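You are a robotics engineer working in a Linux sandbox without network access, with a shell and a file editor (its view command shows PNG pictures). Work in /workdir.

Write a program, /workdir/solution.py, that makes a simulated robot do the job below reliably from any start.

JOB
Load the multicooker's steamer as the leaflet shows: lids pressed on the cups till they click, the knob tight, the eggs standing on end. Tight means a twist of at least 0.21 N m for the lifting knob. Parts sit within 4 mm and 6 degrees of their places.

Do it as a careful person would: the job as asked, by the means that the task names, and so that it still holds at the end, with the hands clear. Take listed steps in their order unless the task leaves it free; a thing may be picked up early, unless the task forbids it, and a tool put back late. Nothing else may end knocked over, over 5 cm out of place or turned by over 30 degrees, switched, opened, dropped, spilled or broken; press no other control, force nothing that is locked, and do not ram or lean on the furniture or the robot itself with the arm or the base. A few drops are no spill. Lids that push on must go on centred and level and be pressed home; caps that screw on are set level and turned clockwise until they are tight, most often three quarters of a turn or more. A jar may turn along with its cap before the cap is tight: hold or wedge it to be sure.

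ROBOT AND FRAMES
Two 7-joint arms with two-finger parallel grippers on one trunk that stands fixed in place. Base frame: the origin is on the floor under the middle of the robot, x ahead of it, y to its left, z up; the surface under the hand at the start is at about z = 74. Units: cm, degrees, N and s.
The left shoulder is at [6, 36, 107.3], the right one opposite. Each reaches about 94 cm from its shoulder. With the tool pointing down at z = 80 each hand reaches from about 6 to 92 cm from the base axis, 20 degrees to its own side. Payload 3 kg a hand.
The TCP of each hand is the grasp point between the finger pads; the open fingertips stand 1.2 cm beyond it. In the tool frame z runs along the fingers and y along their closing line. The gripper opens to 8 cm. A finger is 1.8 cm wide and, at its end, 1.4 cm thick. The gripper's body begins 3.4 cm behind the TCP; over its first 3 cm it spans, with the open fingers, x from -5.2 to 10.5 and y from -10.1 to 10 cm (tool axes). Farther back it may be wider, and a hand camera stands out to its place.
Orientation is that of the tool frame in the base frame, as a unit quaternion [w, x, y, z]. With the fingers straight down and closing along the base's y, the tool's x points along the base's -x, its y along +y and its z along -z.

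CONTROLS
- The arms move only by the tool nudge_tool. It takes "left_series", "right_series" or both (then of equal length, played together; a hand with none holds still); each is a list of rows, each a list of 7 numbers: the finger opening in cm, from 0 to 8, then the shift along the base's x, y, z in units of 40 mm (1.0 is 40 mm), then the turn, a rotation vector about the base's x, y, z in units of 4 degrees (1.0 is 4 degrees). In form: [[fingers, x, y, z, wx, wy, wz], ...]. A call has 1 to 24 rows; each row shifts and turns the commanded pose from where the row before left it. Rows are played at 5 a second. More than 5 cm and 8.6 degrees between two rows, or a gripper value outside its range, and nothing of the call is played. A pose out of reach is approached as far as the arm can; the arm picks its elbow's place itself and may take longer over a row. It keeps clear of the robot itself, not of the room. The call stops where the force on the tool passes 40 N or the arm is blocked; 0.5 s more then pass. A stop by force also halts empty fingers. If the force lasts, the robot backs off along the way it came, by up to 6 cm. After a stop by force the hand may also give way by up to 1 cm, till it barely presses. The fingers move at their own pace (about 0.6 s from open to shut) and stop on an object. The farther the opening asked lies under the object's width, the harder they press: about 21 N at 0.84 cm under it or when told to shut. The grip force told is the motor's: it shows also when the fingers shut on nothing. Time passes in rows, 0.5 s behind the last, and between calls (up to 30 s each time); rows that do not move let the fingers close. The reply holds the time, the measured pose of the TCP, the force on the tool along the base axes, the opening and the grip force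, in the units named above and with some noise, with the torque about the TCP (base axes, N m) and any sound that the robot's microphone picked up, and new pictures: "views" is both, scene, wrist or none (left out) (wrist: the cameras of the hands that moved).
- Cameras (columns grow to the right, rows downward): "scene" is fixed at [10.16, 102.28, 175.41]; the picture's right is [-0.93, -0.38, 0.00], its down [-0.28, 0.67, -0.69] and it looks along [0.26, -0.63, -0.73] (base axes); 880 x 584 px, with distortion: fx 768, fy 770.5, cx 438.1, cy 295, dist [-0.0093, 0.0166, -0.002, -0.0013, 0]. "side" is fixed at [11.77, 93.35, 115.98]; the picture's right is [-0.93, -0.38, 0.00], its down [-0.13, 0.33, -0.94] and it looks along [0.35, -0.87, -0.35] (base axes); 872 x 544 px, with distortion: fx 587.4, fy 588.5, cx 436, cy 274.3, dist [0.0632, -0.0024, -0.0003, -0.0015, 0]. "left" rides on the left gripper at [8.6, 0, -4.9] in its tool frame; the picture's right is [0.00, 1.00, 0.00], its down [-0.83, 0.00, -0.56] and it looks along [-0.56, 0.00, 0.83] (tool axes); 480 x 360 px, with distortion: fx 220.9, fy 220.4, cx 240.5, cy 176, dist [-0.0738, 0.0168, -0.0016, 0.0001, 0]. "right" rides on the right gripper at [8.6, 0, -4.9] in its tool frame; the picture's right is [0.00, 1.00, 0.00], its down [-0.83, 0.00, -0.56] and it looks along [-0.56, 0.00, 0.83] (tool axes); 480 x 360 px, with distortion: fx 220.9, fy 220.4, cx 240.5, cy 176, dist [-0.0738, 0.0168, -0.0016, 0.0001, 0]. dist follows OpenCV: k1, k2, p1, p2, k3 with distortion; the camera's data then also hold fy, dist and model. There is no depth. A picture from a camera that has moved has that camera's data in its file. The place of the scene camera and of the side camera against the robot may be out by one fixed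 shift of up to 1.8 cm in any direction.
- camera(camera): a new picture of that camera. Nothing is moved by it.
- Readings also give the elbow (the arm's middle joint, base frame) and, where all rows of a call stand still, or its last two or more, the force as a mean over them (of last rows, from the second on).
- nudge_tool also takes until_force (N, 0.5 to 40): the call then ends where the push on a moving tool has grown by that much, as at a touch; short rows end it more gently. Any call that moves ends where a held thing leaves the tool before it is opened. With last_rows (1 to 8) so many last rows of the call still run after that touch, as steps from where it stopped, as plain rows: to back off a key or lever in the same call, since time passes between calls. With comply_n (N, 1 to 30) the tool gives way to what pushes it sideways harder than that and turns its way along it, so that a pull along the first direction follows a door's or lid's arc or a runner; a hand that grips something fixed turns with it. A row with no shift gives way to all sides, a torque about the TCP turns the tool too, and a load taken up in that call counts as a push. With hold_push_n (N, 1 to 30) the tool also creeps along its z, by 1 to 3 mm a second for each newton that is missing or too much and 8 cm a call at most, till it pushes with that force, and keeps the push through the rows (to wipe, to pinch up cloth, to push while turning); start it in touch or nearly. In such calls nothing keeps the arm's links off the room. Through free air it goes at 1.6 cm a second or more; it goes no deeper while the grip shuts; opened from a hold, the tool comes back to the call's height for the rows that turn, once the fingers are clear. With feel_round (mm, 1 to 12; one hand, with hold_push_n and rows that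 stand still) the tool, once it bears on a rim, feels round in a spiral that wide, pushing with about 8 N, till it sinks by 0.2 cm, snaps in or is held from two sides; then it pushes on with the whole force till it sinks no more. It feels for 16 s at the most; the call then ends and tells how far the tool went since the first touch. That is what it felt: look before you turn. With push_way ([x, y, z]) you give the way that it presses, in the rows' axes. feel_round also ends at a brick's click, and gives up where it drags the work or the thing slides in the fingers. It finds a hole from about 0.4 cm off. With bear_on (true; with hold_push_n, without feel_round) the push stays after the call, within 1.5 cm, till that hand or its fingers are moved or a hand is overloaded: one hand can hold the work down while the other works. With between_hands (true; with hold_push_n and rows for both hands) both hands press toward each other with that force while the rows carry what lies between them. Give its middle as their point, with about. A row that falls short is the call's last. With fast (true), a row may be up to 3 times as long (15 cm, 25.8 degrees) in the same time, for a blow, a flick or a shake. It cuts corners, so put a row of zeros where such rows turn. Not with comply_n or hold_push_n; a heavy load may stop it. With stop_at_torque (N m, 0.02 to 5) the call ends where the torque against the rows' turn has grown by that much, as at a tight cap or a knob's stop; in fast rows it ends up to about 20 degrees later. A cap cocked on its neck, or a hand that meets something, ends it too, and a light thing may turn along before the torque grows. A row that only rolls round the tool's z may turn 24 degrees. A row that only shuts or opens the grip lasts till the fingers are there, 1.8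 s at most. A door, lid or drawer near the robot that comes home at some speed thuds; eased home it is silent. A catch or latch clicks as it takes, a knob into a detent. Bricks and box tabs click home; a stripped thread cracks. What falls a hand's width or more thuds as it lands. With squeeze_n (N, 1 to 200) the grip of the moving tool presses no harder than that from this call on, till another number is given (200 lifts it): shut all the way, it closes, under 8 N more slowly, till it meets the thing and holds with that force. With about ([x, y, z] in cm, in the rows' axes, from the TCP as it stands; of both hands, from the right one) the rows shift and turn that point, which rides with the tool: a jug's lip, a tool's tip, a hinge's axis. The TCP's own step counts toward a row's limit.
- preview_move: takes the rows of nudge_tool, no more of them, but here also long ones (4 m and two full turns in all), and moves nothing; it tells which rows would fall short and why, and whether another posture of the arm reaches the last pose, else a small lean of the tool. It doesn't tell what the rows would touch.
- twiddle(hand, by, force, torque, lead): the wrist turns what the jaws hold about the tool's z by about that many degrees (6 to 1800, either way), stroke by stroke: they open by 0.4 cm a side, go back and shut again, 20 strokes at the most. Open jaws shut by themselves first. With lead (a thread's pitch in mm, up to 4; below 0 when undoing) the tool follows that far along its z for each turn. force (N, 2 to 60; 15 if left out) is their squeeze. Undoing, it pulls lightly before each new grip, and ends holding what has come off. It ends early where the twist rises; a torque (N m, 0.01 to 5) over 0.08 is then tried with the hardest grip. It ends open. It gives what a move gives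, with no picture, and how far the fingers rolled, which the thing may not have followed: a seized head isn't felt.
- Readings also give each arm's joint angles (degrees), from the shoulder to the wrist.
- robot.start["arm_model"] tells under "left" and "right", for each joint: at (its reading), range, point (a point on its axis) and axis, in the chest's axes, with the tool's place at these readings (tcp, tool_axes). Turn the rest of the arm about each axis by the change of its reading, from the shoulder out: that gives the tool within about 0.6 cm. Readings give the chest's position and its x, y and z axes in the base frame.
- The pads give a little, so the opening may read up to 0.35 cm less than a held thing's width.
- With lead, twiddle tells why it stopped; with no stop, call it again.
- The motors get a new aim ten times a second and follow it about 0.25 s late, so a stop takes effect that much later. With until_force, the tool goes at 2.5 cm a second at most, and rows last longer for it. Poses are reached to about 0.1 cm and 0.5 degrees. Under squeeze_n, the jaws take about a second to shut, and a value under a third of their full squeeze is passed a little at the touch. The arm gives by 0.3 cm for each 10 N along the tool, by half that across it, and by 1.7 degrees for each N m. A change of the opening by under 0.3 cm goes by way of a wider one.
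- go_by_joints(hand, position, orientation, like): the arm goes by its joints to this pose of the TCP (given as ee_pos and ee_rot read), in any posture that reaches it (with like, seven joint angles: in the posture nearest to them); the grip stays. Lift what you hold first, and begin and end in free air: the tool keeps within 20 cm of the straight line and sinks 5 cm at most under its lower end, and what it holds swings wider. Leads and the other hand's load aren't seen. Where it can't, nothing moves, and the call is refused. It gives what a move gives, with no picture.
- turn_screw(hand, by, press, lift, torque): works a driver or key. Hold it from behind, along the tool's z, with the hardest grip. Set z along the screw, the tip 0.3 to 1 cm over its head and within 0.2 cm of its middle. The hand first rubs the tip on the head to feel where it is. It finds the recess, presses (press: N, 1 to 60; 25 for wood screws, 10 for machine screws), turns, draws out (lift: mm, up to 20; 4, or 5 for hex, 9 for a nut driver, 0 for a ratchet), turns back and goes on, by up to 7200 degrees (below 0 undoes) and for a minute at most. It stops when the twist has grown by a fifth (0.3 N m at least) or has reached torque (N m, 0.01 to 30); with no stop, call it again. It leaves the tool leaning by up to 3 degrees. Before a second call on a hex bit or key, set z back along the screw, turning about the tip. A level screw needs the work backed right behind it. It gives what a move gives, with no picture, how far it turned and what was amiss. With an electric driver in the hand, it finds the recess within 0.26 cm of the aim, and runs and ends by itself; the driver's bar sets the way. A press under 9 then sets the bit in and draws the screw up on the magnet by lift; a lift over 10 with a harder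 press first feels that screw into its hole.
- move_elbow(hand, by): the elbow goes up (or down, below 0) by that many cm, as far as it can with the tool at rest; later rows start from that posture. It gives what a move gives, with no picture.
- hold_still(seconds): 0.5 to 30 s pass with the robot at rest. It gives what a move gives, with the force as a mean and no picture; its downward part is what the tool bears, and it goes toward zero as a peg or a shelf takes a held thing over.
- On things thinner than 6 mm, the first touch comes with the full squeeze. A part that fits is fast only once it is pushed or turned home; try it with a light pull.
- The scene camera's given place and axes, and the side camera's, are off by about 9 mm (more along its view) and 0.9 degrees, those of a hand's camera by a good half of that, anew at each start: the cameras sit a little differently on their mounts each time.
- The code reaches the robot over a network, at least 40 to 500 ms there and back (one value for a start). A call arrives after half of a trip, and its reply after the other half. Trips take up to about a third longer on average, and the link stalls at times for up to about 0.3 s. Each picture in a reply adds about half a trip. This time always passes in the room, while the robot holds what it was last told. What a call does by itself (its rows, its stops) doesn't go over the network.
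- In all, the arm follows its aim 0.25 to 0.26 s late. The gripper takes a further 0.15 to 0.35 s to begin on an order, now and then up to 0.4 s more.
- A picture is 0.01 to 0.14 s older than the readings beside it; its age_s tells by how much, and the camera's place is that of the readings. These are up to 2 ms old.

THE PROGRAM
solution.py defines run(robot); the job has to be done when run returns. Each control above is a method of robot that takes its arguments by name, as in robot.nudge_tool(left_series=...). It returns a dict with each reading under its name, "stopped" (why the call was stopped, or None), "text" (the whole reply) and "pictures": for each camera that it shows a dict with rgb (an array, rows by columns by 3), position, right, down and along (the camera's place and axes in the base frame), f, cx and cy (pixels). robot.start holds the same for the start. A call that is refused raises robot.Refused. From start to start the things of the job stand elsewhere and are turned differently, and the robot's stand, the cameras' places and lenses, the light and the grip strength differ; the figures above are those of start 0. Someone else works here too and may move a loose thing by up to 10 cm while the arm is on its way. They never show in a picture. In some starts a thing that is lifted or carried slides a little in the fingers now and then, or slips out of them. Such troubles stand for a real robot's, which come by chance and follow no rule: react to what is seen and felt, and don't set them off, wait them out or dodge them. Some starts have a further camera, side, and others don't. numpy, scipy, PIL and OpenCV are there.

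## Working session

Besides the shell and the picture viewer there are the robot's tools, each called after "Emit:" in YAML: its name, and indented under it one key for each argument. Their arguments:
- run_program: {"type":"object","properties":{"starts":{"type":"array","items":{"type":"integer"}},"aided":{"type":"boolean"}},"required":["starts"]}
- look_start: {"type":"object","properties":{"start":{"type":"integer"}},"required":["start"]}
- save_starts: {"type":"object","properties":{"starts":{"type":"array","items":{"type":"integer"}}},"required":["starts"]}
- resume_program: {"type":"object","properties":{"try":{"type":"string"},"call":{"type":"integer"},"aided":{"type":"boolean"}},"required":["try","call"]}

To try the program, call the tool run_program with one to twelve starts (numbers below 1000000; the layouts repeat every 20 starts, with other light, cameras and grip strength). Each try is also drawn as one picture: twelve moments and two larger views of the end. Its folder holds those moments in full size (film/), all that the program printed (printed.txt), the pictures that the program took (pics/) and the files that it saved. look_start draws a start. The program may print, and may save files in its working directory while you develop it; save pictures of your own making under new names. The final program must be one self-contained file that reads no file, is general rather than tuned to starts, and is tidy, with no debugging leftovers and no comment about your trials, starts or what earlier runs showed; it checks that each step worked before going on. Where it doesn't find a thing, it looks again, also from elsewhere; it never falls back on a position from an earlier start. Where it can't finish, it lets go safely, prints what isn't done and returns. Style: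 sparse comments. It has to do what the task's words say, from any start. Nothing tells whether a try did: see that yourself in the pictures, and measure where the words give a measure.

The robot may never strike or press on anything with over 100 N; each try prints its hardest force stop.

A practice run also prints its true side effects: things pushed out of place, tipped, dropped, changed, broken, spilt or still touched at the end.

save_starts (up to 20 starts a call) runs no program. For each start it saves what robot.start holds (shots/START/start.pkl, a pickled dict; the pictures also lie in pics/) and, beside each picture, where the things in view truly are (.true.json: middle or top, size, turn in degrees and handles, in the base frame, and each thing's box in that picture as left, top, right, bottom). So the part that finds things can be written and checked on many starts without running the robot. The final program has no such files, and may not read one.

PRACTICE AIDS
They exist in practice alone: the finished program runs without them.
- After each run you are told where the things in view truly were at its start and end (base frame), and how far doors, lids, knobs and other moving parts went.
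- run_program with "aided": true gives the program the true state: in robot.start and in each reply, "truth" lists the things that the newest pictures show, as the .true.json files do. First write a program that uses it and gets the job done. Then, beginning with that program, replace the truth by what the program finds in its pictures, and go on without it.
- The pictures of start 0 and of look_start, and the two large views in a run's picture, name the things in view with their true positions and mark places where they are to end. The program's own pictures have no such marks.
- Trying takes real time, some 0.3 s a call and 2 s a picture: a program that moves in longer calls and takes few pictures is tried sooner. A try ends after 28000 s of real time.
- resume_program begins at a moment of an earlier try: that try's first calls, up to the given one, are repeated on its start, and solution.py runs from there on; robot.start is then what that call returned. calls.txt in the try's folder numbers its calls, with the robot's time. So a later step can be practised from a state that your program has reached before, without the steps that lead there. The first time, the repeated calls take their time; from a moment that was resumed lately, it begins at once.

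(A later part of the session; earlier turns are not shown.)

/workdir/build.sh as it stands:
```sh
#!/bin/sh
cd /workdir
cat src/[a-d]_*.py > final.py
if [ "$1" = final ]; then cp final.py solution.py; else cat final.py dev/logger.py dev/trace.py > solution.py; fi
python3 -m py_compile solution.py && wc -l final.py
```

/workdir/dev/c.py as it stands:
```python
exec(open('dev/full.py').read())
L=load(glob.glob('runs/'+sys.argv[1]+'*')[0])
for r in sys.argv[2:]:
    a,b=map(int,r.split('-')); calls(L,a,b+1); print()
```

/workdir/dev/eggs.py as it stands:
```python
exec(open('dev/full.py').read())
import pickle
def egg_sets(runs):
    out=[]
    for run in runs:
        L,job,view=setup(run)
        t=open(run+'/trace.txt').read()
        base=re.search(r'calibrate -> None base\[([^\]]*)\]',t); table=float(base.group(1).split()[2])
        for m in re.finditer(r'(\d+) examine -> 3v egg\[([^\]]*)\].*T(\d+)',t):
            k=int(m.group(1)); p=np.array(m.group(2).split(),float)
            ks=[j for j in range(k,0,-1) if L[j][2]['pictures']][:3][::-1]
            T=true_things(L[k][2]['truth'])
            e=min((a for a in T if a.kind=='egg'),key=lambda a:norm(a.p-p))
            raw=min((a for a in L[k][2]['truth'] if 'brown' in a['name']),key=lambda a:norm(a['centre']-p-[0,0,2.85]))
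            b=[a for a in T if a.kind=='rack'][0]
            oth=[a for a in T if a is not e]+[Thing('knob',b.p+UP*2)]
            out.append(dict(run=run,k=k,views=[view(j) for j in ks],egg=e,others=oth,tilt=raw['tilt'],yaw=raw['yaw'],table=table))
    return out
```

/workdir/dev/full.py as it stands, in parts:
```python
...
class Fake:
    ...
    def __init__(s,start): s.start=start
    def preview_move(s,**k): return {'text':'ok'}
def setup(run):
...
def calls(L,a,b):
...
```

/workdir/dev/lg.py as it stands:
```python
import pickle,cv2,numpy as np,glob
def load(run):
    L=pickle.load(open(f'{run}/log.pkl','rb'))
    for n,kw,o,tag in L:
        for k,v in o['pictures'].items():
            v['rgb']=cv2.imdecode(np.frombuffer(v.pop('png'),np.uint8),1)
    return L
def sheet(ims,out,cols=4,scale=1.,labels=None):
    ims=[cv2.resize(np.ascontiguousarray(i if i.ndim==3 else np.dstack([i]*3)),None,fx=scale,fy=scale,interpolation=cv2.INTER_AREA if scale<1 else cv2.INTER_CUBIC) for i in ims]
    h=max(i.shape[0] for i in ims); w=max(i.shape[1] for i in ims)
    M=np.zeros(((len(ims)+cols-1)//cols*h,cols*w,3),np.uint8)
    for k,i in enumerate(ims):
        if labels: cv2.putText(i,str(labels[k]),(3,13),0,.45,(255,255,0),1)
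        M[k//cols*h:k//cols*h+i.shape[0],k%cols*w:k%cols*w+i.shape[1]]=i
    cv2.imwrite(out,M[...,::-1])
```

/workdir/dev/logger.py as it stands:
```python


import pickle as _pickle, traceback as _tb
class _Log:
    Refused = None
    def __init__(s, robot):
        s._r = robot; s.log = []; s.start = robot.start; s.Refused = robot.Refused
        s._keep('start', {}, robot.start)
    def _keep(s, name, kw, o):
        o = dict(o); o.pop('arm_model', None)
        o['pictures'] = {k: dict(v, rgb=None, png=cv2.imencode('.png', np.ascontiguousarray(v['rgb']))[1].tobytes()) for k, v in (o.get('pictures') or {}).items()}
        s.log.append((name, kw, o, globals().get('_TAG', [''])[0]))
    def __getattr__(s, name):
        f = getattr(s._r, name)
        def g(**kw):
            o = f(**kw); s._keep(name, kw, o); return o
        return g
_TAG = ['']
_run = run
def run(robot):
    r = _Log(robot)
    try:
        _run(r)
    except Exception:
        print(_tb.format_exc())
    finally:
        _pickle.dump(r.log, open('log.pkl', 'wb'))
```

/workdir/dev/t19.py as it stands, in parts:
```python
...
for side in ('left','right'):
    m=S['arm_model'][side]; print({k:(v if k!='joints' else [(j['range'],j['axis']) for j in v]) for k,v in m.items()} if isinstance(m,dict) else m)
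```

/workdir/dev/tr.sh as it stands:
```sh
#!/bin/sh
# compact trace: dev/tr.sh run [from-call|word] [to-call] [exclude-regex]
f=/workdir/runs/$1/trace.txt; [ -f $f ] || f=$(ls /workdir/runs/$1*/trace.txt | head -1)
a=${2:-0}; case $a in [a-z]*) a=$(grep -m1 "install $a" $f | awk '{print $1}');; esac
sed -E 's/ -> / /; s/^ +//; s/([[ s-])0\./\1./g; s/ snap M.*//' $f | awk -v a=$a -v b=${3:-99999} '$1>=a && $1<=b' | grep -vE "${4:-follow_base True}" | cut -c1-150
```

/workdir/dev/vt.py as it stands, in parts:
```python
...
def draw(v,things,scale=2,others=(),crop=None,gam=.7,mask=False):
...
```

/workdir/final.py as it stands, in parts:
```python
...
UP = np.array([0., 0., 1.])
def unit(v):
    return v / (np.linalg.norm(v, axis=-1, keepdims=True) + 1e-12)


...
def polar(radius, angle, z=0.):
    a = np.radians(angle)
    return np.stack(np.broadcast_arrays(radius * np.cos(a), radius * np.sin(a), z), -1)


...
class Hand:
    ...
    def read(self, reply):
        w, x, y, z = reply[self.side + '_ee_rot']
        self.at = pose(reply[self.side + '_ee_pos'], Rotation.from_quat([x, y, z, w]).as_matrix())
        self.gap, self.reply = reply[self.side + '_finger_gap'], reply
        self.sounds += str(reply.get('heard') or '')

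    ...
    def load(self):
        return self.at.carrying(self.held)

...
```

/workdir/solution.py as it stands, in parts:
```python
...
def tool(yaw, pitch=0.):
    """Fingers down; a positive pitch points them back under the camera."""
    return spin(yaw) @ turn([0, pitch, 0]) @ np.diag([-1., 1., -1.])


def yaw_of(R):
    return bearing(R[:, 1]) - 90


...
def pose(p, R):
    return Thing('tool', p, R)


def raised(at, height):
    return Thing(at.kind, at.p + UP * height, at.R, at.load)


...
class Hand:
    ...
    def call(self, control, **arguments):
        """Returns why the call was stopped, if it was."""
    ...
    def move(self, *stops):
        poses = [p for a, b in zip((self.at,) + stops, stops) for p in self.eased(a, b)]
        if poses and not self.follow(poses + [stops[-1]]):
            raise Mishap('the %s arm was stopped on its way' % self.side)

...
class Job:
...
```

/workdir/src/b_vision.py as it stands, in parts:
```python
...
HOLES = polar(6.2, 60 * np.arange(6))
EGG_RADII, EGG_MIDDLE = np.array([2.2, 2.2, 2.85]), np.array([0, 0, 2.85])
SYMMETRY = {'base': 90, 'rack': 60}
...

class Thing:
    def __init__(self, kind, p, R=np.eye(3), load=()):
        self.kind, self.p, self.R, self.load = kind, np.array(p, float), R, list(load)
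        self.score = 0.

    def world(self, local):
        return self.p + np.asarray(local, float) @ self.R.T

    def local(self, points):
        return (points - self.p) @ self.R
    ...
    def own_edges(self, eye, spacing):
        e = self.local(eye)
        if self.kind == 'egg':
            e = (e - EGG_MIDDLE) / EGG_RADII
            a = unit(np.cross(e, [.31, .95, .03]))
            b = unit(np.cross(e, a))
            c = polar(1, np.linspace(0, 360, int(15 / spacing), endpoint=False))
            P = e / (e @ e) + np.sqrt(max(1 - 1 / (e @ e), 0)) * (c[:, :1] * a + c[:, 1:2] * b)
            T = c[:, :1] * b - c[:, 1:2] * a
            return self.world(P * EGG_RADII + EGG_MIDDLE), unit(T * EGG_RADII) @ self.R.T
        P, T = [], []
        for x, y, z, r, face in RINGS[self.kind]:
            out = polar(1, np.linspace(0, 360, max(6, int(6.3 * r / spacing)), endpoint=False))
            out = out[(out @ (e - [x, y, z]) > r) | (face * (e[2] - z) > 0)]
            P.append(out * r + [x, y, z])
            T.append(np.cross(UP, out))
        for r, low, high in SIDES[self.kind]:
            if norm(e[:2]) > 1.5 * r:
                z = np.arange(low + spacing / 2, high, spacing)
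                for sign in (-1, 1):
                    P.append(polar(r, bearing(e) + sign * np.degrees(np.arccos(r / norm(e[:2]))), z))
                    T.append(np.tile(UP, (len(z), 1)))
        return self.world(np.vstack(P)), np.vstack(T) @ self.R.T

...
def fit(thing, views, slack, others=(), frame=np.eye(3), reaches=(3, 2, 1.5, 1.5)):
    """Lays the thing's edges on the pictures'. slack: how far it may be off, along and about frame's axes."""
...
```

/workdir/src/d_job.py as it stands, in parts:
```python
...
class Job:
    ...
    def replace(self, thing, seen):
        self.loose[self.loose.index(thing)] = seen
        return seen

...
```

```bash
cd /workdir && python3 - <<'E'
import re
p='src/b_vision.py'; s=open(p).read()
old=s[s.index("            c = polar(1, np.linspace(0, 360, int(15 / spacing), endpoint=False))"):s.index("        P, T = [], []")]
new='''            c = polar(1, np.linspace(0, 360, int(15 / spacing), endpoint=False))
            P = self.world(egg_shell(e / (e @ e) + np.sqrt(max(1 - 1 / (e @ e), 0)) * (c[:, :1] * a + c[:, 1:2] * b)))
            return P, unit(np.roll(P, 1, 0) - np.roll(P, -1, 0))
'''
s=s.replace(old,new)
s=s.replace('''class Thing:
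    def __init__''','''def egg_shell(directions):
    """Maps the unit sphere to an egg that stands on its pointed end."""
    return directions * EGG_RADII * (1 + directions[:, 2:] * [EGG_TAPER, EGG_TAPER, 0]) + EGG_MIDDLE


class Thing:
    def __init__''',1)
s=s.replace("EGG_RADII, EGG_MIDDLE = np.array([2.2, 2.2, 2.85]), np.array([0, 0, 2.85])","EGG_RADII, EGG_MIDDLE, EGG_TAPER = np.array([2.19, 2.19, 2.85]), np.array([0, 0, 2.85]), .11")
open(p,'w').write(s)
E
./build.sh && python3 dev/t21.py && cat > dev/t22.py <<'E'
exec(open('dev/eggs.py').read())
S=egg_sets(['runs/019_start0','runs/019_start1','runs/019_start10','runs/019_start12'])
for s in S:
    e=Thing('egg',s['egg'].middle-UP*(2.85-s['table']+74))
    out=[]
    for V in (s['views'],s['views'][:1],s['views'][1:]):
        f=fit(e,V,[.2,.2,.2,10,10,0],s['others'],reaches=(4,3,2,1.5,1.5))
        out.append('%4.1f %s'%(f.tilt,np.degrees(f.R[:2,2]).round(0)))
    f=fit(e,s['views'],[.2,.2,.2,10,10,0],s['others'],reaches=(4,3,2,1.5,1.5))
    print(s['run'][-7:],s['k'],'T',s['tilt'],*out,f.middle-e.middle,'s%.2f'%f.score,sep=' | ')
E
python3 dev/t22.py
```

```text
1378 final.py
[-0.6 -0.4 -0.2  0.   0.2  0.4  0.6  0.8  1. ]
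[-0.   -0.   -0.   -0.01 -0.02 -0.02 -0.02 -0.03 -0.02]
res 0.22974834026205954
0 [-0.018, -0.003, -0.005, -0.002, -0.022, -0.01, -0.013, -0.02, -0.046]
1 [0.005, 0.002, -0.003, -0.006, -0.02, -0.015, -0.023, -0.025, -0.025]
2 [-0.015, -0.008, -0.004, -0.014, -0.017, -0.011, -0.012, -0.011, -0.012]
_start0 | 267 | T | 0 |  2.0 [-2. -0.] |  1.6 [-1. -1.] |  1.6 [-1.  1.] | [-0.04  0.04 -0.01] | s0.77
_start0 | 316 | T | 9 |  9.3 [-8. -4.] |  7.0 [-6. -3.] |  9.4 [-9. -2.] | [ 0.    0.   -0.01] | s0.78
_start0 | 343 | T | 6 |  5.2 [-3.  5.] |  3.6 [-1.  3.] |  5.4 [-4.  3.] | [-0.04 -0.01 -0.04] | s0.77
_start0 | 365 | T | 0 |  1.7 [-2.  1.] |  0.4 [-0.  0.] |  2.3 [-2.  0.] | [ 0.03  0.05 -0.04] | s0.78
_start0 | 390 | T | 0 |  1.3 [-1.  0.] |  1.6 [-2.  0.] |  2.1 [-2.  0.] | [ 0.04  0.02 -0.02] | s0.77
_start0 | 411 | T | 0 |  0.8 [-0.  1.] |  1.7 [-0. -2.] |  1.5 [-1.  1.] | [-0.03  0.07 -0.07] | s0.80
_start0 | 433 | T | 1 |  1.0 [-1.  0.] |  1.5 [-1.  1.] |  1.0 [-1. -1.] | [-0.    0.05 -0.03] | s0.79
_start1 | 277 | T | 0 |  0.6 [-1. -0.] |  1.5 [-1. -1.] |  1.2 [-1.  1.] | [-0.   -0.03  0.  ] | s0.78
_start1 | 302 | T | 0 |  1.0 [-1.  1.] |  1.0 [ 0. -1.] |  3.0 [-3.  0.] | [-0.06  0.05 -0.01] | s0.78
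_start1 | 325 | T | 0 |  1.2 [-1.  0.] |  1.3 [-1.  1.] |  1.2 [-0. -1.] | [ 0.04  0.02 -0.02] | s0.76
_start1 | 349 | T | 6 |  5.2 [ 4. -3.] |  4.7 [ 4. -2.] |  4.6 [ 3. -3.] | [ 0.01 -0.03  0.01] | s0.76
_start1 | 377 | T | 10 |  8.9 [ 1. -9.] |  9.0 [ 1. -9.] |  8.0 [ 1. -8.] | [ 0.04  0.03 -0.  ] | s0.79
_start1 | 405 | T | 3 |  3.4 [ 3. -1.] |  2.2 [ 2. -0.] |  3.0 [ 3. -2.] | [-0.01 -0.02 -0.02] | s0.84
_start1 | 432 | T | 0 |  1.9 [1. 2.] |  1.1 [1. 1.] |  0.2 [0. 0.] | [ 0.03 -0.01 -0.02] | s0.80
_start1 | 456 | T | 0 |  1.4 [-1. -1.] |  0.9 [-1. -0.] |  0.8 [-1. -0.] | [-0.06  0.03 -0.02] | s0.84
start10 | 302 | T | 0 |  1.1 [-1.  0.] |  1.7 [-1.  1.] |  1.0 [-1. -0.] | [-0.01  0.01 -0.02] | s0.77
start10 | 329 | T | 1 |  0.8 [ 1. -0.] |  1.1 [ 1. -0.] |  1.1 [ 1. -0.] | [-0.03 -0.03  0.02] | s0.78
start12 | 274 | T | 1 |  1.2 [-1.  1.] |  2.4 [2. 1.] |  3.3 [-3. -0.] | [-0.05  0.01 -0.05] | s0.73
start12 | 298 | T | 1 |  0.7 [-1.  0.] |  2.4 [1. 2.] |  2.0 [-2. -1.] | [ 0.02 -0.05 -0.  ] | s0.75
start12 | 324 | T | 7 |  4.6 [ 0. -5.] |  2.6 [ 2. -1.] |  5.9 [-1. -6.] | [ 0.06 -0.01 -0.03] | s0.74
start12 | 368 | T | 0 |  1.8 [-1.  2.] |  3.1 [-2.  3.] |  2.0 [-2.  1.] | [-0.01 -0.03 -0.04] | s0.69
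start12 | 397 | T | 8 |  4.6 [-0. -5.] |  2.3 [-1. -2.] |  4.8 [-0. -5.] | [ 0.01 -0.01 -0.01] | s0.68
start12 | 420 | T | 4 |  3.5 [-2.  3.] |  3.2 [0. 3.] |  3.6 [-3.  2.] | [-0.04 -0.03 -0.04] | s0.79
start12 | 451 | T | 5 |  3.3 [ 3. -0.] |  2.7 [3. 1.] |  2.7 [ 3. -1.] | [ 0.02  0.03 -0.03] | s0.73
start12 | 487 | T | 1 |  0.6 [-1. -0.] |  1.1 [ 1. -1.] |  1.2 [-1.  0.] | [-0.03 -0.04 -0.07] | s0.80
start12 | 528 | T | 5 |  3.9 [ 4. -1.] |  1.9 [ 2. -1.] |  4.3 [ 4. -0.] | [ 0.03 -0.05 -0.07] | s0.78
```

```bash
cd /workdir; python3 dev/c.py 019_start1 362-370 | cut -c1-220; python3 dev/c.py 019_start12 459-464| cut -c1-260; python3 dev/c.py 019_start0 288-291 | cut -c1-260; dev/tr.sh 019_start10 egg 9999 'follow_base True|locate|examine [12]v' | head -60
```

```text
362 996s nudge r 1 g0.0 [0. 0. 0.] {'views': 'wrist'} -> [46.02 11.09 90.62] y5.7 gap 4.36 F [ 0.09  0.08 -0.46]  
363 998s nudge r 4 g0.0 [-0.04  0.32 -3.84] {} -> [46.16 11.05 89.7 ] y5.7 gap 4.36 F [-0.5  0.2  0.3]  
364 999s nudge r 4 g0.0 [-0.18  0.36 -2.92] {} -> [46.32 10.98 88.92] y5.2 gap 4.36 F [ 0.1 -0.3 -0.3]  
365 1000s nudge r 3 g0.0 [-0.34  0.43 -2.14] {} -> [46.25 11.01 87.81] y5.3 gap 4.36 F [ 0.1 -0.4 -0.3]  
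366 1001s nudge r 3 g0.0 [-0.27  0.4  -1.03] {} -> [46.24 11.01 87.57] y5.3 gap 4.36 F [-0.2 -0.4 -1.2]  
367 1005s nudge r 23 g0.0 [-0.26  0.4  -3.34] {'until_force': 2.5} -> [46.36 10.93 85.54] y4.8 gap 4.36 F [-1.3  1.   0.3] stopped in row 17 (right hand): the force on the tool change 
368 1007s nudge r 8 g0.0 [0. 0. 0.] {'hold_push_n': 4, 'comply_n': 1, 'push_way': [0, 0, -1]} -> [46.23 11.06 85.33] y4.8 gap 4.36 F [-0.94  2.27  2.2 ]  
369 1008s nudge r 8 g0.0 [0. 0. 0.] {'hold_push_n': 4, 'comply_n': 1, 'push_way': [0, 0, -1]} -> [46.23 11.05 85.31] y4.8 gap 4.36 F [-1.01  4.38  1.69]  
370 1010s nudge r 2 g5.1 [0. 0. 0.] {'squeeze_n': 10} -> [46.22 11.06 85.31] y4.8 gap 5.13 F [-0.23  0.25  0.1 ]  

459 1212s nudge r 1 g6.0 [0. 0. 0.] {'views': 'wrist'} -> [80.15 -9.79 78.08] y50.1 gap 6.05 F [ 0.12 -0.08  0.16]  
460 1215s nudge r 2 g0.0 [0. 0. 0.] {'squeeze_n': 10} -> [80.15 -9.79 78.09] y50.1 gap 4.32 F [-0.17  0.14  0.06]  
461 1217s nudge r 16 g0.0 [-4.67 18.29 11.63] {} -> [79.97 -8.82 89.66] y50.2 gap 3.18 F [-0.1  0.8 -0.1] stopped in row 9 (right hand): the held thing left the tool; crash
462 1219s nudge r 2 g4.0 [0. 0. 0.] {'squeeze_n': 200} -> [79.98 -8.97 89.72] y49.9 gap 3.94 F [ 0.08 -0.1  -0.05]  
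463 1220s nudge r 5 g4.0 [0. 0. 7.] {} -> [79.89 -8.92 96.75] y49.9 gap 3.94 F [-0.8 -0.3 -1.1]  
464 1223s nudge r 9 g8.0 [-4.57 -1.63 -5.85] {} -> [ 75.48 -10.56  90.9 ] y20.0 gap 7.95 F [0.1 0.5 0.3]  

288 861s nudge r 3 g6.0 [-0.08 -0.03  0.05] {} -> [ 45.6  -18.57  78.08] y80.0 gap 6.0 F [-0.1  0.3 -1. ]  
289 864s nudge r 2 g0.0 [0. 0. 0.] {'squeeze_n': 10} -> [ 45.62 -18.59  78.07] y80.0 gap 4.32 F [-0.01 -0.03  0.1 ]  
290 866s nudge r 24 g0.0 [ 5.35 28.71 11.63] {} -> [ 45.64 -18.6   92.19] y79.8 gap 2.56 F [0.8 0.  0.4] stopped in row 8 (right hand): the held thing left the tool; 
291 870s nudge r 15 g8.0 [ 0.47  0.24 -0.38] {} -> [ 46.14 -18.33  91.71] y23.8 gap 7.98 F [-0.2  0.1  0.3]  

277 install egg 831s
278 route Plan(5.0 left egg grasp<66 -12 78 y-50 p0> release<71 18 85 y-12 p0>)
280 spot egg[66.42 -12.53 74.70] s.83 ERR[.12 -.13 .05] T0
286 pick egg[.07 .01 3.38] t179.9 gap 4.31
288 check_grip egg[.03 .01 3.36] t179.9 ERR[.12 .02 .06] T0
295 seat True off[.11 -.02 .05]
302 examine 3v egg[71.32 18.28 81.48] t4.3 s.77 off[.03 -.01 .10] ERR[.02 .01 .13] T0
302 install egg 887s
303 route Plan(7.8 left egg grasp<65 -19 78 y-50 p-15> release<66 22 85 y-72 p-15>)
305 spot egg[65.19 -19.21 74.70] s.83 ERR[.09 -.11 .05] T0
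313 pick egg[.84 .01 3.27] t165.1 gap 4.32
316 check_grip egg[.88 .01 3.27] t165.0 ERR[.10 -.20 .07] T0
320 seat True off[.06 -.16 .00]
329 examine 3v egg[66.57 22.23 81.58] t3.5 s.74 off[.02 .03 .20] ERR[-.03 -.03 .23] T1
329 install egg 949s
331 route Plan(5.7 right egg grasp<65 -43 77 y0 p-15> release<70 12 85 y98 p-15>)
333 spot egg[65.08 -43.30 74.03] s.43 ERR[-.42 -.10 .68] T80
340 pick egg[.88 .00 3.25] t165.1 gap 4.37
343 check_grip egg[.89 .00 3.27] t165.0 ERR[.07 -.98 .72] T86
347 seat False off[-.15 .01 1.37]  M0.01
350 check_grip egg[.89 .00 3.28] t165.0 ERR[.12 -.98 .74] T86
353 seat False off[.05 .05 1.40]  M0.03
356 check_grip egg[.87 .01 3.24] t165.1 ERR[.17 -1.06 .72] T84
359 seat False off[.04 -.07 1.41]  M0.05
362 check_grip egg[.86 .01 3.21] t165.1 ERR[.07 -1.12 .76] T84
366 seat False off[-.02 -.03 1.42]  M0.02
369 check_grip egg[.85 .01 3.19] t165.1 ERR[.10 -1.03 .80] T83
372 seat False off[.10 -.19 1.39]  M0.01
375 check_grip egg[.85 .01 3.17] t165.1 ERR[.14 -1.09 .75] T81
378 seat False off[-.02 .03 1.46]  M0.05
381 check_grip egg[.85 .01 3.17] t165.1 ERR[.15 -1.08 .77] T81
384 seat False off[.02 -.06 1.42]  M-.01
387 check_grip egg[.85 .01 3.15] t165.1 ERR[.10 -1.13 .80] T81
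390 seat False off[-.06 .04 1.50]  M-.02
393 check_grip egg[.85 .01 3.15] t165.1 ERR[.09 -1.08 .77] T80
396 seat False off[-.01 -.06 1.46]  M0.06
399 check_grip egg[.86 .01 3.15] t165.1 ERR[.14 -1.14 .81] T79
403 seat False off[.01 -.12 1.41]  M0.05
406 check_grip egg[.86 .01 3.16] t165.1 ERR[.12 -1.12 .76] T77
411 seat False off[.06 .07 1.43]  M0.02
414 check_grip egg[.86 .01 3.17] t165.1 ERR[.14 -1.18 .76] T78
417 seat False off[-.01 -.19 1.39]  M0.04
420 check_grip egg[.86 .01 3.17] t165.1 ERR[.12 -1.13 .73] T77
425 seat False off[-.01 -.04 1.39]  M-.01
428 check_grip egg[.86 .01 3.15] t165.1 ERR[.15 -1.12 .83] T77
432 seat False off[-.05 .07 1.44]  M0.01
433 install RAISED Mishap('the egg could not be put in its place')
433 finish 
433 abandon right
433 set_down right, egg[47.25 21.23 74.03]
436 check_grip egg[.83 .01 3.08] t165.1 ERR[-1.06 -.58 .89] T77
439 seat True off[.14 .07 .17]  M0.00
```

```bash
cd /workdir && python3 - <<'E'
exec(open('dev/full.py').read())
L,job,view=setup('runs/019_start12')
print(L[461][2]['text'][:900])
ks=[k for k in range(455,472) if L[k][2]['pictures']]
print(ks)
for k in ks:
    print(k,[(t['centre'],t['tilt']) for t in L[k][2]['truth'] if 'brown' in t['name'] and t['centre'][2]<82])
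ims=[draw(view(k),[],1) for k in ks[:4]]
cv2.imwrite('view/e1.png',np.vstack([np.hstack(ims[:2]),np.hstack(ims[2:4])])[:,:,::-1])
print(np.array(L[461][1]['right_series'])[:,1:4]*4)
for run in ('017_start2','019_start0','019_start10','019_start12'):
    L=load('runs/'+run)
    for k,(n,kw,o,t) in enumerate(L):
        if 'left the tool' in (o.get('stopped') or ''):
            calls(L,k-1,k+1); print(o['stopped'])
E
```

```text
clock: 1217.3
left_ee_pos: [31.95, 58.18, 104.37]
left_ee_rot: [0.002, -0.343, 0.939, -0.002]
left_force: [0.6, 0.5, -0.7]
left_moment: [-0.03, -0.06, 0.04]
left_finger_gap: 7.99
left_grasp_force: 0.1
left_joint angles: [-81.7, -45.6, 38.8, 155.4, 29.6, 66.2, -25.1]
left_elbow: [8.67, 17.12, 134.09]
right_ee_pos: [79.97, -8.82, 89.66]
right_ee_rot: [0.121, -0.42, 0.898, 0.058]
right_force: [-0.1, 0.8, -0.1]
right_moment: [-0.12, -0.01, -0.03]
right_finger_gap: 3.18
right_grasp_force: 0.2
right_joint angles: [23.1, 48.3, -5.6, 75.3, 17.4, 44.4, -41.5]
right_elbow: [33.12, -25.36, 122.32]
right joints allow a turn about the tool's z of: [170.0, -190.0]
chest position: [0.01, 0.06, 107.29]
chest axes: [[1.0, 0.0, 0.0], [0.0, 1.0, -0.0006], [0.0, 0.0006, 1.0]]
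heard: crash
stopped in row 9 (right hand): the held thing left the tool; the commanded pose is now the measured one
[456, 459, 465, 467, 470]
456 [([80.5, -3.1, 77.5], 0), ([80.1, -9.9, 77.5], 0)]
459 [([80.5, -3.1, 77.5], 0), ([80.1, -9.9, 77.5], 0)]
465 [([80.5, -3.1, 77.5], 0), ([-829.6, 1109.0, -5997.4], 22)]
467 [([80.5, -3.1, 77.5], 0), ([-829.6, 1109.0, -5997.4], 22)]
470 [([80.5, -3.1, 77.5], 0), ([-829.6, 1109.0, -5997.4], 22)]
[[ 0.    0.    0.86]
 [ 0.    0.    2.14]
 [ 0.    0.    2.79]
 [ 0.    0.    2.79]
 [ 0.    0.    2.14]
 [ 0.    0.    0.86]
 [-0.16  0.63  0.  ]
 [-0.43  1.68  0.  ]
 [-0.62  2.43  0.01]
 [-0.74  2.89  0.01]
 [-0.77  3.04  0.01]
 [-0.74  2.89  0.01]
 [-0.62  2.43  0.01]
 [-0.43  1.68  0.  ]
 [-0.16  0.63  0.  ]
 [ 0.    0.    0.  ]]
240 535s nudge l 3 g0.0 [0. 0. 0.] {'squeeze_n': 200} -> [51.99 19.28 80.14] y-29.9 gap 2.47 F [0.12 0.03 0.15]  
241 538s nudge l 15 g0.0 [ -2.36 -13.26  14.9 ] {} -> [51.95 19.39 93.47] y-30.0 gap 0.01 F [ 0.6 -0.2 -0.1] stopped in row 8 (left hand): the held thing left the tool;  
stopped in row 8 (left hand): the held thing left the tool; the commanded pose is now the measured one
289 864s nudge r 2 g0.0 [0. 0. 0.] {'squeeze_n': 10} -> [ 45.62 -18.59  78.07] y80.0 gap 4.32 F [-0.01 -0.03  0.1 ]  
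290 866s nudge r 24 g0.0 [ 5.35 28.71 11.63] {} -> [ 45.64 -18.6   92.19] y79.8 gap 2.56 F [0.8 0.  0.4] stopped in row 8 (right hand): the held thing left the tool; 
stopped in row 8 (right hand): the held thing left the tool; the commanded pose is now the measured one
232 528s nudge r 2 g0.0 [0. 0. 0.] {'squeeze_n': 200} -> [ 47.14 -32.85  77.78] y9.9 gap 3.08 F [-0.13 -0.17  0.23]  
233 533s nudge r 20 g0.0 [-5.81 31.07  5.  ] {} -> [41.58 -2.33 85.34] y49.3 gap 0.02 F [0.8 0.2 0.9] stopped in row 18 (right hand): the held thing left the tool 
stopped in row 18 (right hand): the held thing left the tool; the commanded pose is now the measured one
189 401s nudge l 2 g0.0 [0. 0. 0.] {'squeeze_n': 200} -> [82.64 41.9  75.76] y2.6 gap 2.69 F [ 0.04 -0.16  0.54]  
190 403s nudge l 20 g0.0 [ -6.05 -27.33  14.9 ] {} -> [82.52 41.73 89.72] y2.5 gap 0.0 F [ 0.2 -0.1  0.7] stopped in row 9 (left hand): the held thing left the tool;  
stopped in row 9 (left hand): the held thing left the tool; the commanded pose is now the measured one
460 1215s nudge r 2 g0.0 [0. 0. 0.] {'squeeze_n': 10} -> [80.15 -9.79 78.09] y50.1 gap 4.32 F [-0.17  0.14  0.06]  
461 1217s nudge r 16 g0.0 [-4.67 18.29 11.63] {} -> [79.97 -8.82 89.66] y50.2 gap 3.18 F [-0.1  0.8 -0.1] stopped in row 9 (right hand): the held thing left the tool; crash
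stopped in row 9 (right hand): the held thing left the tool; the commanded pose is now the measured one
```

View /workdir/view/e1.png

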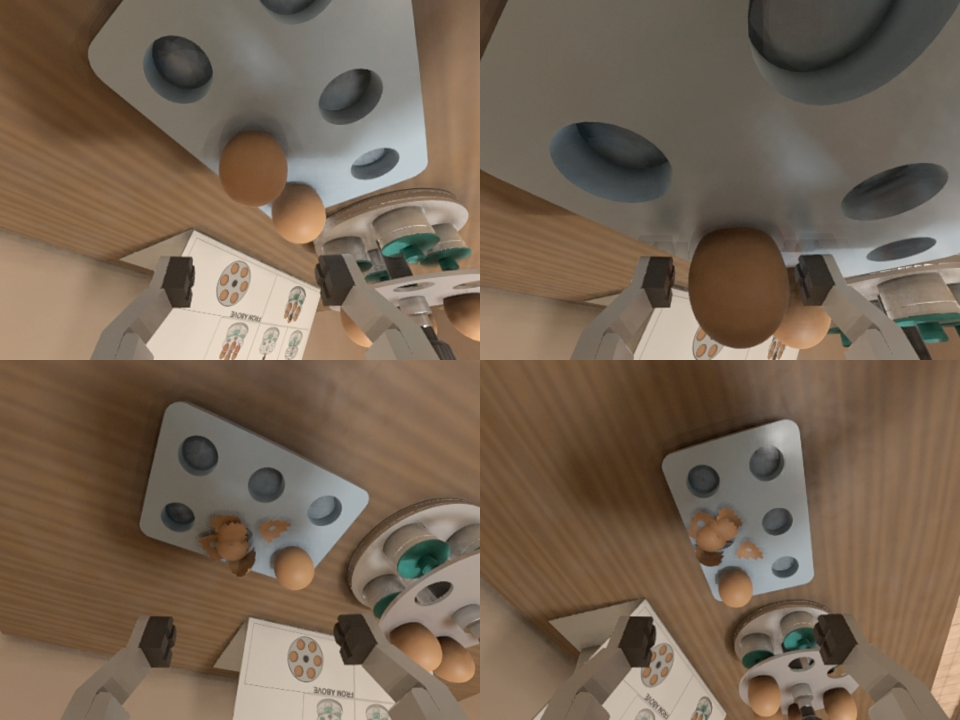

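```bash
cd /workdir && python3 - <<'E'
exec(open('dev/full.py').read())
L,job,view=setup('runs/019_start1')
for k in (352,360,361,363,366,369):
    o=L[k][2]; print(k,L[k][0],o.get('right_joint angles'),o.get('right_elbow'),[l for l in o['text'].split('\n') if not re.match(r'(left_|right_|clock|chest)',l)])
print(L[0][2].get('arm_model'))
for run in ('017_start2','019_start0','019_start1','019_start10','019_start12'):
    L=load('runs/'+run)
    from collections import Counter
    c=Counter(re.sub(r'[-\d.]+','#',l)[:170] for n,kw,o,t in L for l in o['text'].split('\n') if n!='preview_move' and not re.match(r'(left_|right_|clock|chest|left joints|right joints|heard|stopped in|\s*$)',l))
    print(run,[(a,b) for a,b in c.items() if 'truth' not in a][:12])
E
grep -n "fell short" runs/019_start1/trace.txt runs/019_start1/printed.txt
```

```text
352 preview_move None None ['every row is in reach']
360 nudge_tool [163.7, -73.9, -90.1, 109.6, -83.1, 84.2, 87.1] [37.47, -36.68, 116.31] ['right hand out of reach, approached as far as the arm can: row 18 (row 18: joint 1 at its end (1 is at the shoulder); short by 0.3 cm and 0.0 degrees)', "right joints allow a turn about the tool's z of: [30.0, -290.0]"]
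361 nudge_tool [163.8, -80.8, -90.4, 110.5, -89.7, 86.3, 88.7] [38.29, -36.95, 112.27] ['right hand out of reach, approached as far as the arm can: row 3 (row 3: joint 1 at its end (1 is at the shoulder); short by 1.1 cm and 0.0 degrees)', "right joints allow a turn about the tool's z of: [30.0, -290.0]"]
363 nudge_tool [163.9, -81.0, -91.4, 110.4, -90.3, 85.6, 88.7] [38.46, -36.6, 112.25] ['right hand out of reach, approached as far as the arm can: row 2 (row 2: joint 1 at its end (1 is at the shoulder); short by 1.9 cm and 0.0 degrees)', "right joints allow a turn about the tool's z of: [30.0, -290.0]"]
366 nudge_tool [163.7, -86.0, -91.3, 110.7, -95.3, 87.3, 89.5] [38.51, -36.89, 109.5] ['right hand out of reach, approached as far as the arm can: row 1 (row 1: joint 1 at its end (1 is at the shoulder); short by 0.3 cm and 0.0 degrees)', "right joints allow a turn about the tool's z of: [30.0, -290.0]"]
369 nudge_tool [163.8, -92.2, -90.6, 110.4, -100.3, 90.0, 89.4] [38.45, -36.65, 106.13] ['right hand out of reach, approached as far as the arm can: row 2 (row 2: joint 1 at its end (1 is at the shoulder); short by 0.0 cm and 0.0 degrees)', "right joints allow a turn about the tool's z of: [30.0, -290.0]"]
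None
017_start2 [('fingers rolled: #', 3), ('strokes: #', 3), ('stopped: the twist at the wrist rose to the torque asked for', 1)]
019_start0 [('fingers rolled: #', 5), ('strokes: #', 5), ('stopped: the twist at the wrist rose to the torque asked for', 3)]
019_start1 [('fingers rolled: #', 5), ('strokes: #', 5), ('stopped: the twist at the wrist rose to the torque asked for', 3), ('right hand out of reach, approached as far as the arm can: row # (row #: joint # at its end (# is at the shoulder); short by # cm and # degrees)', 9)]
019_start10 [('fingers rolled: #', 5), ('strokes: #', 5), ('stopped: the twist at the wrist rose to the torque asked for', 3)]
019_start12 [('fingers rolled: #', 5), ('strokes: #', 5), ('stopped: the twist at the wrist rose to the torque asked for', 3)]
runs/019_start1/printed.txt:2:Trying again: the right arm fell short.
```

```bash
cd /workdir && python3 - <<'E'
exec(open('dev/full.py').read())
import pickle
st=pickle.load(open('shots/0/start.pkl','rb')); 
for j in st['arm_model']['right']['joints'] if isinstance(st['arm_model']['right'],dict) and 'joints' in st['arm_model']['right'] else [st['arm_model']['right']]: print(j)
for run in ('017_start2','019_start0','019_start1','019_start10','019_start12'):
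    L=load('runs/'+run)
    for side in ('left','right'):
        Q=np.array([o[side+'_joint angles'] for n,kw,o,t in L if side+'_joint angles' in o]); E=np.array([o[side+'_elbow'] for n,kw,o,t in L if side+'_elbow' in o])
        print(run,side,Q.min(0).round(),Q.max(0).round(),'elbow z',E[:,2].min())
L=load('runs/019_start1'); last=None
for k,(n,kw,o,t) in enumerate(L):
    if 'right_joint angles' in o:
        q=np.array(o['right_joint angles'])
        if last is None or abs(q-last)[:3].max()>25:
            if k>180: print(k,q.round(),np.round(o['right_elbow']),np.round(o['right_ee_pos']))
            last=q
E
```

```text
{'at': [-1.73, -18.64, 0.96, 133.87, 0.18, 64.82, -0.95], 'range': [[-164.0, 164.0], [-99.0, 99.0], [-164.0, 164.0], [6.0, 174.0], [-164.0, 164.0], [-33.0, 179.0], [-209.0, 119.0]], 'point': [[6.0, -36.0, 0.0], [6.0, -36.0, 0.0], [-4.09, -35.7, 29.94], [3.72, -35.79, 32.58], [41.97, -36.39, 23.67], [41.97, -36.39, 23.67], [50.76, -36.55, 12.96]], 'axis': [[0.0, 0.0, 1.0], [0.0301, 0.9995, 0.0], [-0.3194, 0.0096, 0.9476], [0.0143, 0.9999, -0.0053], [0.9044, -0.0152, -0.4263], [0.0157, 0.9999, -0.0024], [-0.001, -0.0024, -1.0]], 'slides': [False, False, False, False, False, False, False], 'tcp': [50.75, -36.58, 2.96], 'tool_axes': [[-1.0, -0.0009, 0.001], [-0.0009, 1.0, -0.0024], [-0.001, -0.0024, -1.0]]}
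017_start2 left [ -41.  -38.  -18.   78.  -35.    6. -207.] [ 47.  57.  57. 166.  17.  82.  52.] elbow z 118.0
017_start2 right [-46. -38. -19.  68. -47.  15. -57.] [ 39.  54.  64. 159.  13.  96.  88.] elbow z 120.0
019_start0 left [-19. -47. -46.  90. -31.   4. -68.] [ 71.  42.  15. 170.  31.  84.  49.] elbow z 125.5
019_start0 right [ -47.  -82. -140.   73.  -86.    2.  -82.] [164.  52.  55. 174.  31.  97. 118.] elbow z 116.07
019_start1 left [ -54.  -44.  -38.   78.  -34.   -8. -164.] [ 62.  55.  77. 169.  44.  82.  96.] elbow z 118.83
019_start1 right [ -48.  -92. -118.   78. -100.    2.  -72.] [164.  60.  56. 170.  18.  98. 119.] elbow z 106.13
019_start10 left [ -51.  -39.  -24.   58.  -34.    6. -203.] [ 45.  66.  46. 161.  18.  94.  73.] elbow z 112.46
019_start10 right [-40. -42. -30.  59. -27.   5. -59.] [ 48.  65.  38. 162.  12.  81.  55.] elbow z 114.51
019_start12 left [-133.  -83.  -18.   48.  -36.   14. -198.] [ 46.  75. 138. 157.  72. 124.  78.] elbow z 108.38
019_start12 right [ -38.  -82. -103.   47.  -59.   -5.  -57.] [137.  69.  34. 162.  21. 107.  63.] elbow z 110.59
185 [  6.  30.  44. 105. -25.  55.   5.] [ 27. -28. 131.] [52.  9. 95.]
194 [-44. -37.  10. 159.   8.  58.  -6.] [ -2. -26. 137.] [ 34. -55. 103.]
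217 [-21.  -8.  21. 170.  10.  17. -20.] [ 10. -34. 140.] [ 38. -38.  85.]
226 [  1.  29.  45. 112. -26.  50.   8.] [ 26. -29. 132.] [51.  6. 92.]
231 [ 65.  31. -23. 106.  18.  46. 118.] [ 18. -17. 130.] [52.  9. 88.]
233 [ 33.  30.  12. 107.  -8.  44. -40.] [ 24. -22. 131.] [52.  9. 88.]
276 [ 57.  28. -13. 112.  -9.  24.  36.] [ 19. -18. 132.] [55. 12. 91.]
280 [ 21.  17.  -6. 134.   4.  30. -57.] [ 23. -31. 135.] [ 56. -23.  85.]
300 [ 84.  32. -33. 105.  -4.  40.  73.] [ 13. -14. 131.] [49. 16. 93.]
303 [ 42. -60. -53. 158. -50.  72.  61.] [ -8. -58. 127.] [ 39. -44. 102.]
353 [ 126.  -51. -106.  136.  -74.   46.   33.] [ 28. -52. 125.] [ 51. -14.  85.]
360 [164. -74. -90. 110. -83.  84.  87.] [ 37. -37. 116.] [46. 11. 94.]
378 [ 44. -82. -60. 153. -61.  95.  56.] [-11. -63. 116.] [ 35. -53. 103.]
436 [ 138.  -72. -100.  123.  -79.   72.   17.] [ 34. -51. 116.] [52. -8. 85.]
457 [ 38. -82. -59. 152. -60.  96.  53.] [-14. -61. 116.] [ 33. -56. 104.]
```

```bash
cd /workdir && dev/tr.sh 019_start10 0 62 'locate' | head -30; echo; dev/tr.sh 019_start10 knob 277 'locate|follow_base True'; echo; dev/tr.sh 019_start12 rack 251 'locate|follow_base True|examine 2v'; python3 dev/c.py 019_start10 254-262 | cut -c1-230
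```

```text
13 find_base 
36 calibrate None base[65.29 16.23 74.03] y17.3 ERR[-.01 .03 .03] T0 y0.3 [-.37  .54 -.17 -.03 -.16 -.74] [ .5   .07 -.18  .39  .3  -.05] cpu7
36 install cup 110s
39 route Plan(0.4 left cup grasp<47 21 78 y-30 p0> release<70 14 78 y-43 p0>)
41 spot cup[47.22 21.23 74.03] s.69 ERR[-.08 .03 .03] T0
46 pick cup[.06 -.01 3.73] t179.8 gap 5.30
48 check_grip cup[.02 .00 3.76] t179.8 ERR[-.02 .03 -.01] T0
48 follow_base True s.63 ERR[.01 .02 .03] T0 y1.6
55 seat True off[-.08 .03 -.01]  M0.02
58 follow_base True s.63 ERR[.01 .02 .03] T0 y1.6
58 examine 1v cup[70.30 13.73 74.44] t0.5 s.51 off[-.04 .01 .01] ERR[-.02 .03 .04] T0
58 install cup 177s
59 route Plan(1.2 left cup grasp<43 12 78 y-40 p0> release<68 21 78 y-81 p0>)
62 spot cup[42.51 11.56 74.03] s.67 ERR[.01 .06 .03] T0

222 examine 1v rack[65.21 16.28 82.40] t0.1 y18.3 s.74 off[.06 .00 -.03] ERR[.01 -.02 -.00] T0 y0.3
222 install knob 506s
224 route Plan(4.1 right knob grasp<47 -33 78 y10 p0> release<41 -2 78 y50 p0>)
226 spot knob[46.98 -32.92 74.03] s.49
232 pick knob[.01 .03 3.75] t179.5 gap 3.08
232 set_down right, knob[41.31 -1.80 74.03]
233 set_down RAISED Mishap('the knob slipped out of the fingers')
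235 search knob, [41.56 -2.35 83.79]
239 examine 2v knob[65.16 16.28 84.43] off[.00 .00 .00]
242 route Plan(0.5 left knob grasp<43 -13 78 y-60 p0> release<65 16 88 y-32 p0>)
245 spot knob[43.25 -12.80 74.03] s.46
249 pick knob[.05 .00 3.75] t180.0 gap 3.11
251 check_grip knob[.05 .00 3.73] t179.9
259 twiddle [(None, 1080.0), (None, 930.0), ('the twist at the wrist rose to the torque asked for', 364.0)]
265 twiddle [('the twist at the wrist rose to the torque asked for', 1.0)]
271 twiddle [('the twist at the wrist rose to the torque asked for', 2.0)]
274 screw_on True off[.02 .01 .57]
277 examine 1v knob[65.15 16.33 84.45] t1.0 s.58 off[-.03 .03 .02]
277 install egg 831s

182 examine 1v sleeve[76.66 14.43 75.49] t0.7 s.65 off[.04 -.11 -.03] ERR[.13 -.04 -.11] T0
182 install rack 389s
183 route Plan(2.1 left rack grasp<83 42 76 y3 p-8> release<77 15 84 y-25 p-8>)
185 spot rack[82.64 41.82 73.93] y47.8 s.84 ERR[.04 .02 -.07] T0 y-.2
189 pick rack[.25 .00 1.82] t172.0 y-44.9 gap 2.69
192 search rack, [82.53 41.73 88.88]
197 route Plan(2.1 left rack grasp<83 42 76 y2 p-8> release<77 15 84 y-25 p-8>)
199 spot rack[82.63 41.74 73.93] y47.4 s.84 ERR[.03 .04 -.07] T0 y0.4
204 pick rack[.14 .00 1.81] t172.0 y-45.0 gap 2.70
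206 check_grip rack[.17 .00 1.84] t172.1 y-44.6 ERR[.06 .00 -.17] T0 y0.5
211 slide_on True off[.03 -.02 -.03]
214 follow_base False s.51 ERR[-.01 .07 -.07] T0 y-.3
214 examine 1v rack[76.59 14.53 82.30] t0.2 y19.8 s.70 off[-.00 -.03 -.03] ERR[-.01 -.06 -.10] T0 y-.2
214 install knob 443s
215 route Plan(4.0 left knob grasp<52 -28 78 y-60 p0> release<77 15 88 y-30 p0>)
217 spot knob[51.92 -27.55 73.93] s.42
221 pick knob[-.12 .01 3.73] t179.7 gap 3.10
224 check_grip knob[-.11 .01 3.73] t179.8
233 twiddle [(None, 1080.0), (None, 920.0), ('the twist at the wrist rose to the torque asked for', 379.0)]
239 twiddle [('the twist at the wrist rose to the torque asked for', 1.0)]
245 twiddle [('the twist at the wrist rose to the torque asked for', 1.0)]
248 screw_on True off[.06 -.12 .58]
251 examine 1v knob[76.50 14.57 84.34] t0.7 s.58 off[-.02 -.02 .01]
251 install egg 699s
254 600s nudge l 16 g0.0 [-0.01 -0.03 -1.49] {'until_force': 3} -> [65.4  16.26 89.01] y-31.9 gap 3.11 F [ 0.3 -0.5 -0.3] stopped in row 9 (left hand): the force on the tool changed  
255 666s twidd l 1 g0.0 [0 0 0] {'by': 1080, 'force': 15, 'lead': 1.0, 'torque': 0.26} -> [65.28 16.26 88.84] y147.7 gap 4.8 F [0.15 0.16 0.11]  
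256 731s twidd l 1 g0.0 [0 0 0] {'by': 1080, 'force': 15, 'lead': 1.0, 'torque': 0.26} -> [65.23 16.25 88.62] y117.6 gap 4.8 F [-0.25  0.05  0.04]  
257 778s twidd l 1 g0.0 [0 0 0] {'by': 1080, 'force': 15, 'lead': 1.0, 'torque': 0.26} -> [65.26 16.21 88.55] y-85.9 gap 4.82 F [ 0.   -0.25 -0.03] the twist at the wrist rose to the torque asked for 
258 779s nudge l 1 g4.8 [0. 0. 0.] {} -> [65.26 16.21 88.55] y-85.9 gap 4.82 F [ 0.02 -0.22 -0.24]  
259 782s nudge l 8 g4.8 [0. 0. 0.] {} -> [65.29 16.18 88.58] y-31.6 gap 4.82 F [-0.2 -0.3 -0.5]  
260 784s nudge l 2 g0.0 [0. 0. 0.] {'squeeze_n': 200} -> [65.31 16.22 88.59] y-31.7 gap 3.1 F [0.09 0.22 0.  ]  
261 786s nudge l 12 g0.0 [0. 0. 0.] {'stop_at_torque': 0.26} -> [65.22 16.26 88.6 ] y-36.7 gap 3.07 F [1.2 0.8 0.7] stopped in row 6 (left hand): the torque grew by the amount  
262 788s nudge l 3 g0.0 [0. 0. 0.] {} -> [65.22 16.26 88.6 ] y-36.7 gap 3.07 F [0.61 0.55 0.13]  
```

```bash
cd /workdir && cat > dev/exp2.py <<'E'
def _run(robot):
    job=Job(robot); h=job.hands[1]
    def say(t): print(t,'%.1f'%h.reply['clock'],h.reply['right_joint angles'],h.reply['right_elbow'],np.round(h.at.p,2),round(yaw_of(h.at.R),1),h.reply['stopped'],[l for l in h.reply['text'].split('\n') if not re.match(r'(left_|right_|clock|chest|right joints)',l)])
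    import re
    def quat(R):
        x,y,z,w=Rotation.from_matrix(R).as_quat(); return [w,x,y,z]
    def gj(at,like):
        try: h.call('go_by_joints',hand='right',position=list(map(float,at.p)),orientation=list(map(float,quat(at.R))),like=like)
        except Mishap as m: print(m)
    bay=pose([32,-58,104.3],tool(-40))
    h.move(bay); say('bay')
    gj(bay,[42,-60,-53,158,-50,72,61]); say('bad bay')
    h.call('move_elbow',hand='right',by=30); say('elbow')
    gj(bay,[42,-60,-53,158,-50,72,61]); say('bad bay')
    gj(bay,[-40,-37,0,159,0,58,0]); say('reset')
    a=pose([49,16,104],tool(60))
    h.move(a); say('out')
    gj(a,[84,32,-33,105,-4,40,73]); say('bad out')
    h.call('move_elbow',hand='right',by=30); say('elbow')
    h.call('move_elbow',hand='right',by=30); say('elbow')
    a=pose([51,-14,104],tool(40))
    h.move(a); say('mid')
    gj(a,[126,-51,-106,136,-74,46,33]); say('bad mid')
    h.call('move_elbow',hand='right',by=30); say('elbow')
    h.move(bay); say('bay')
    gj(bay,[-40,-37,0,159,0,58,0]); say('reset')
    h.move(raised(bay,-3)); say('after')
E
./build.sh && cat dev/exp2.py >> solution.py
```

```text
1378 final.py
```

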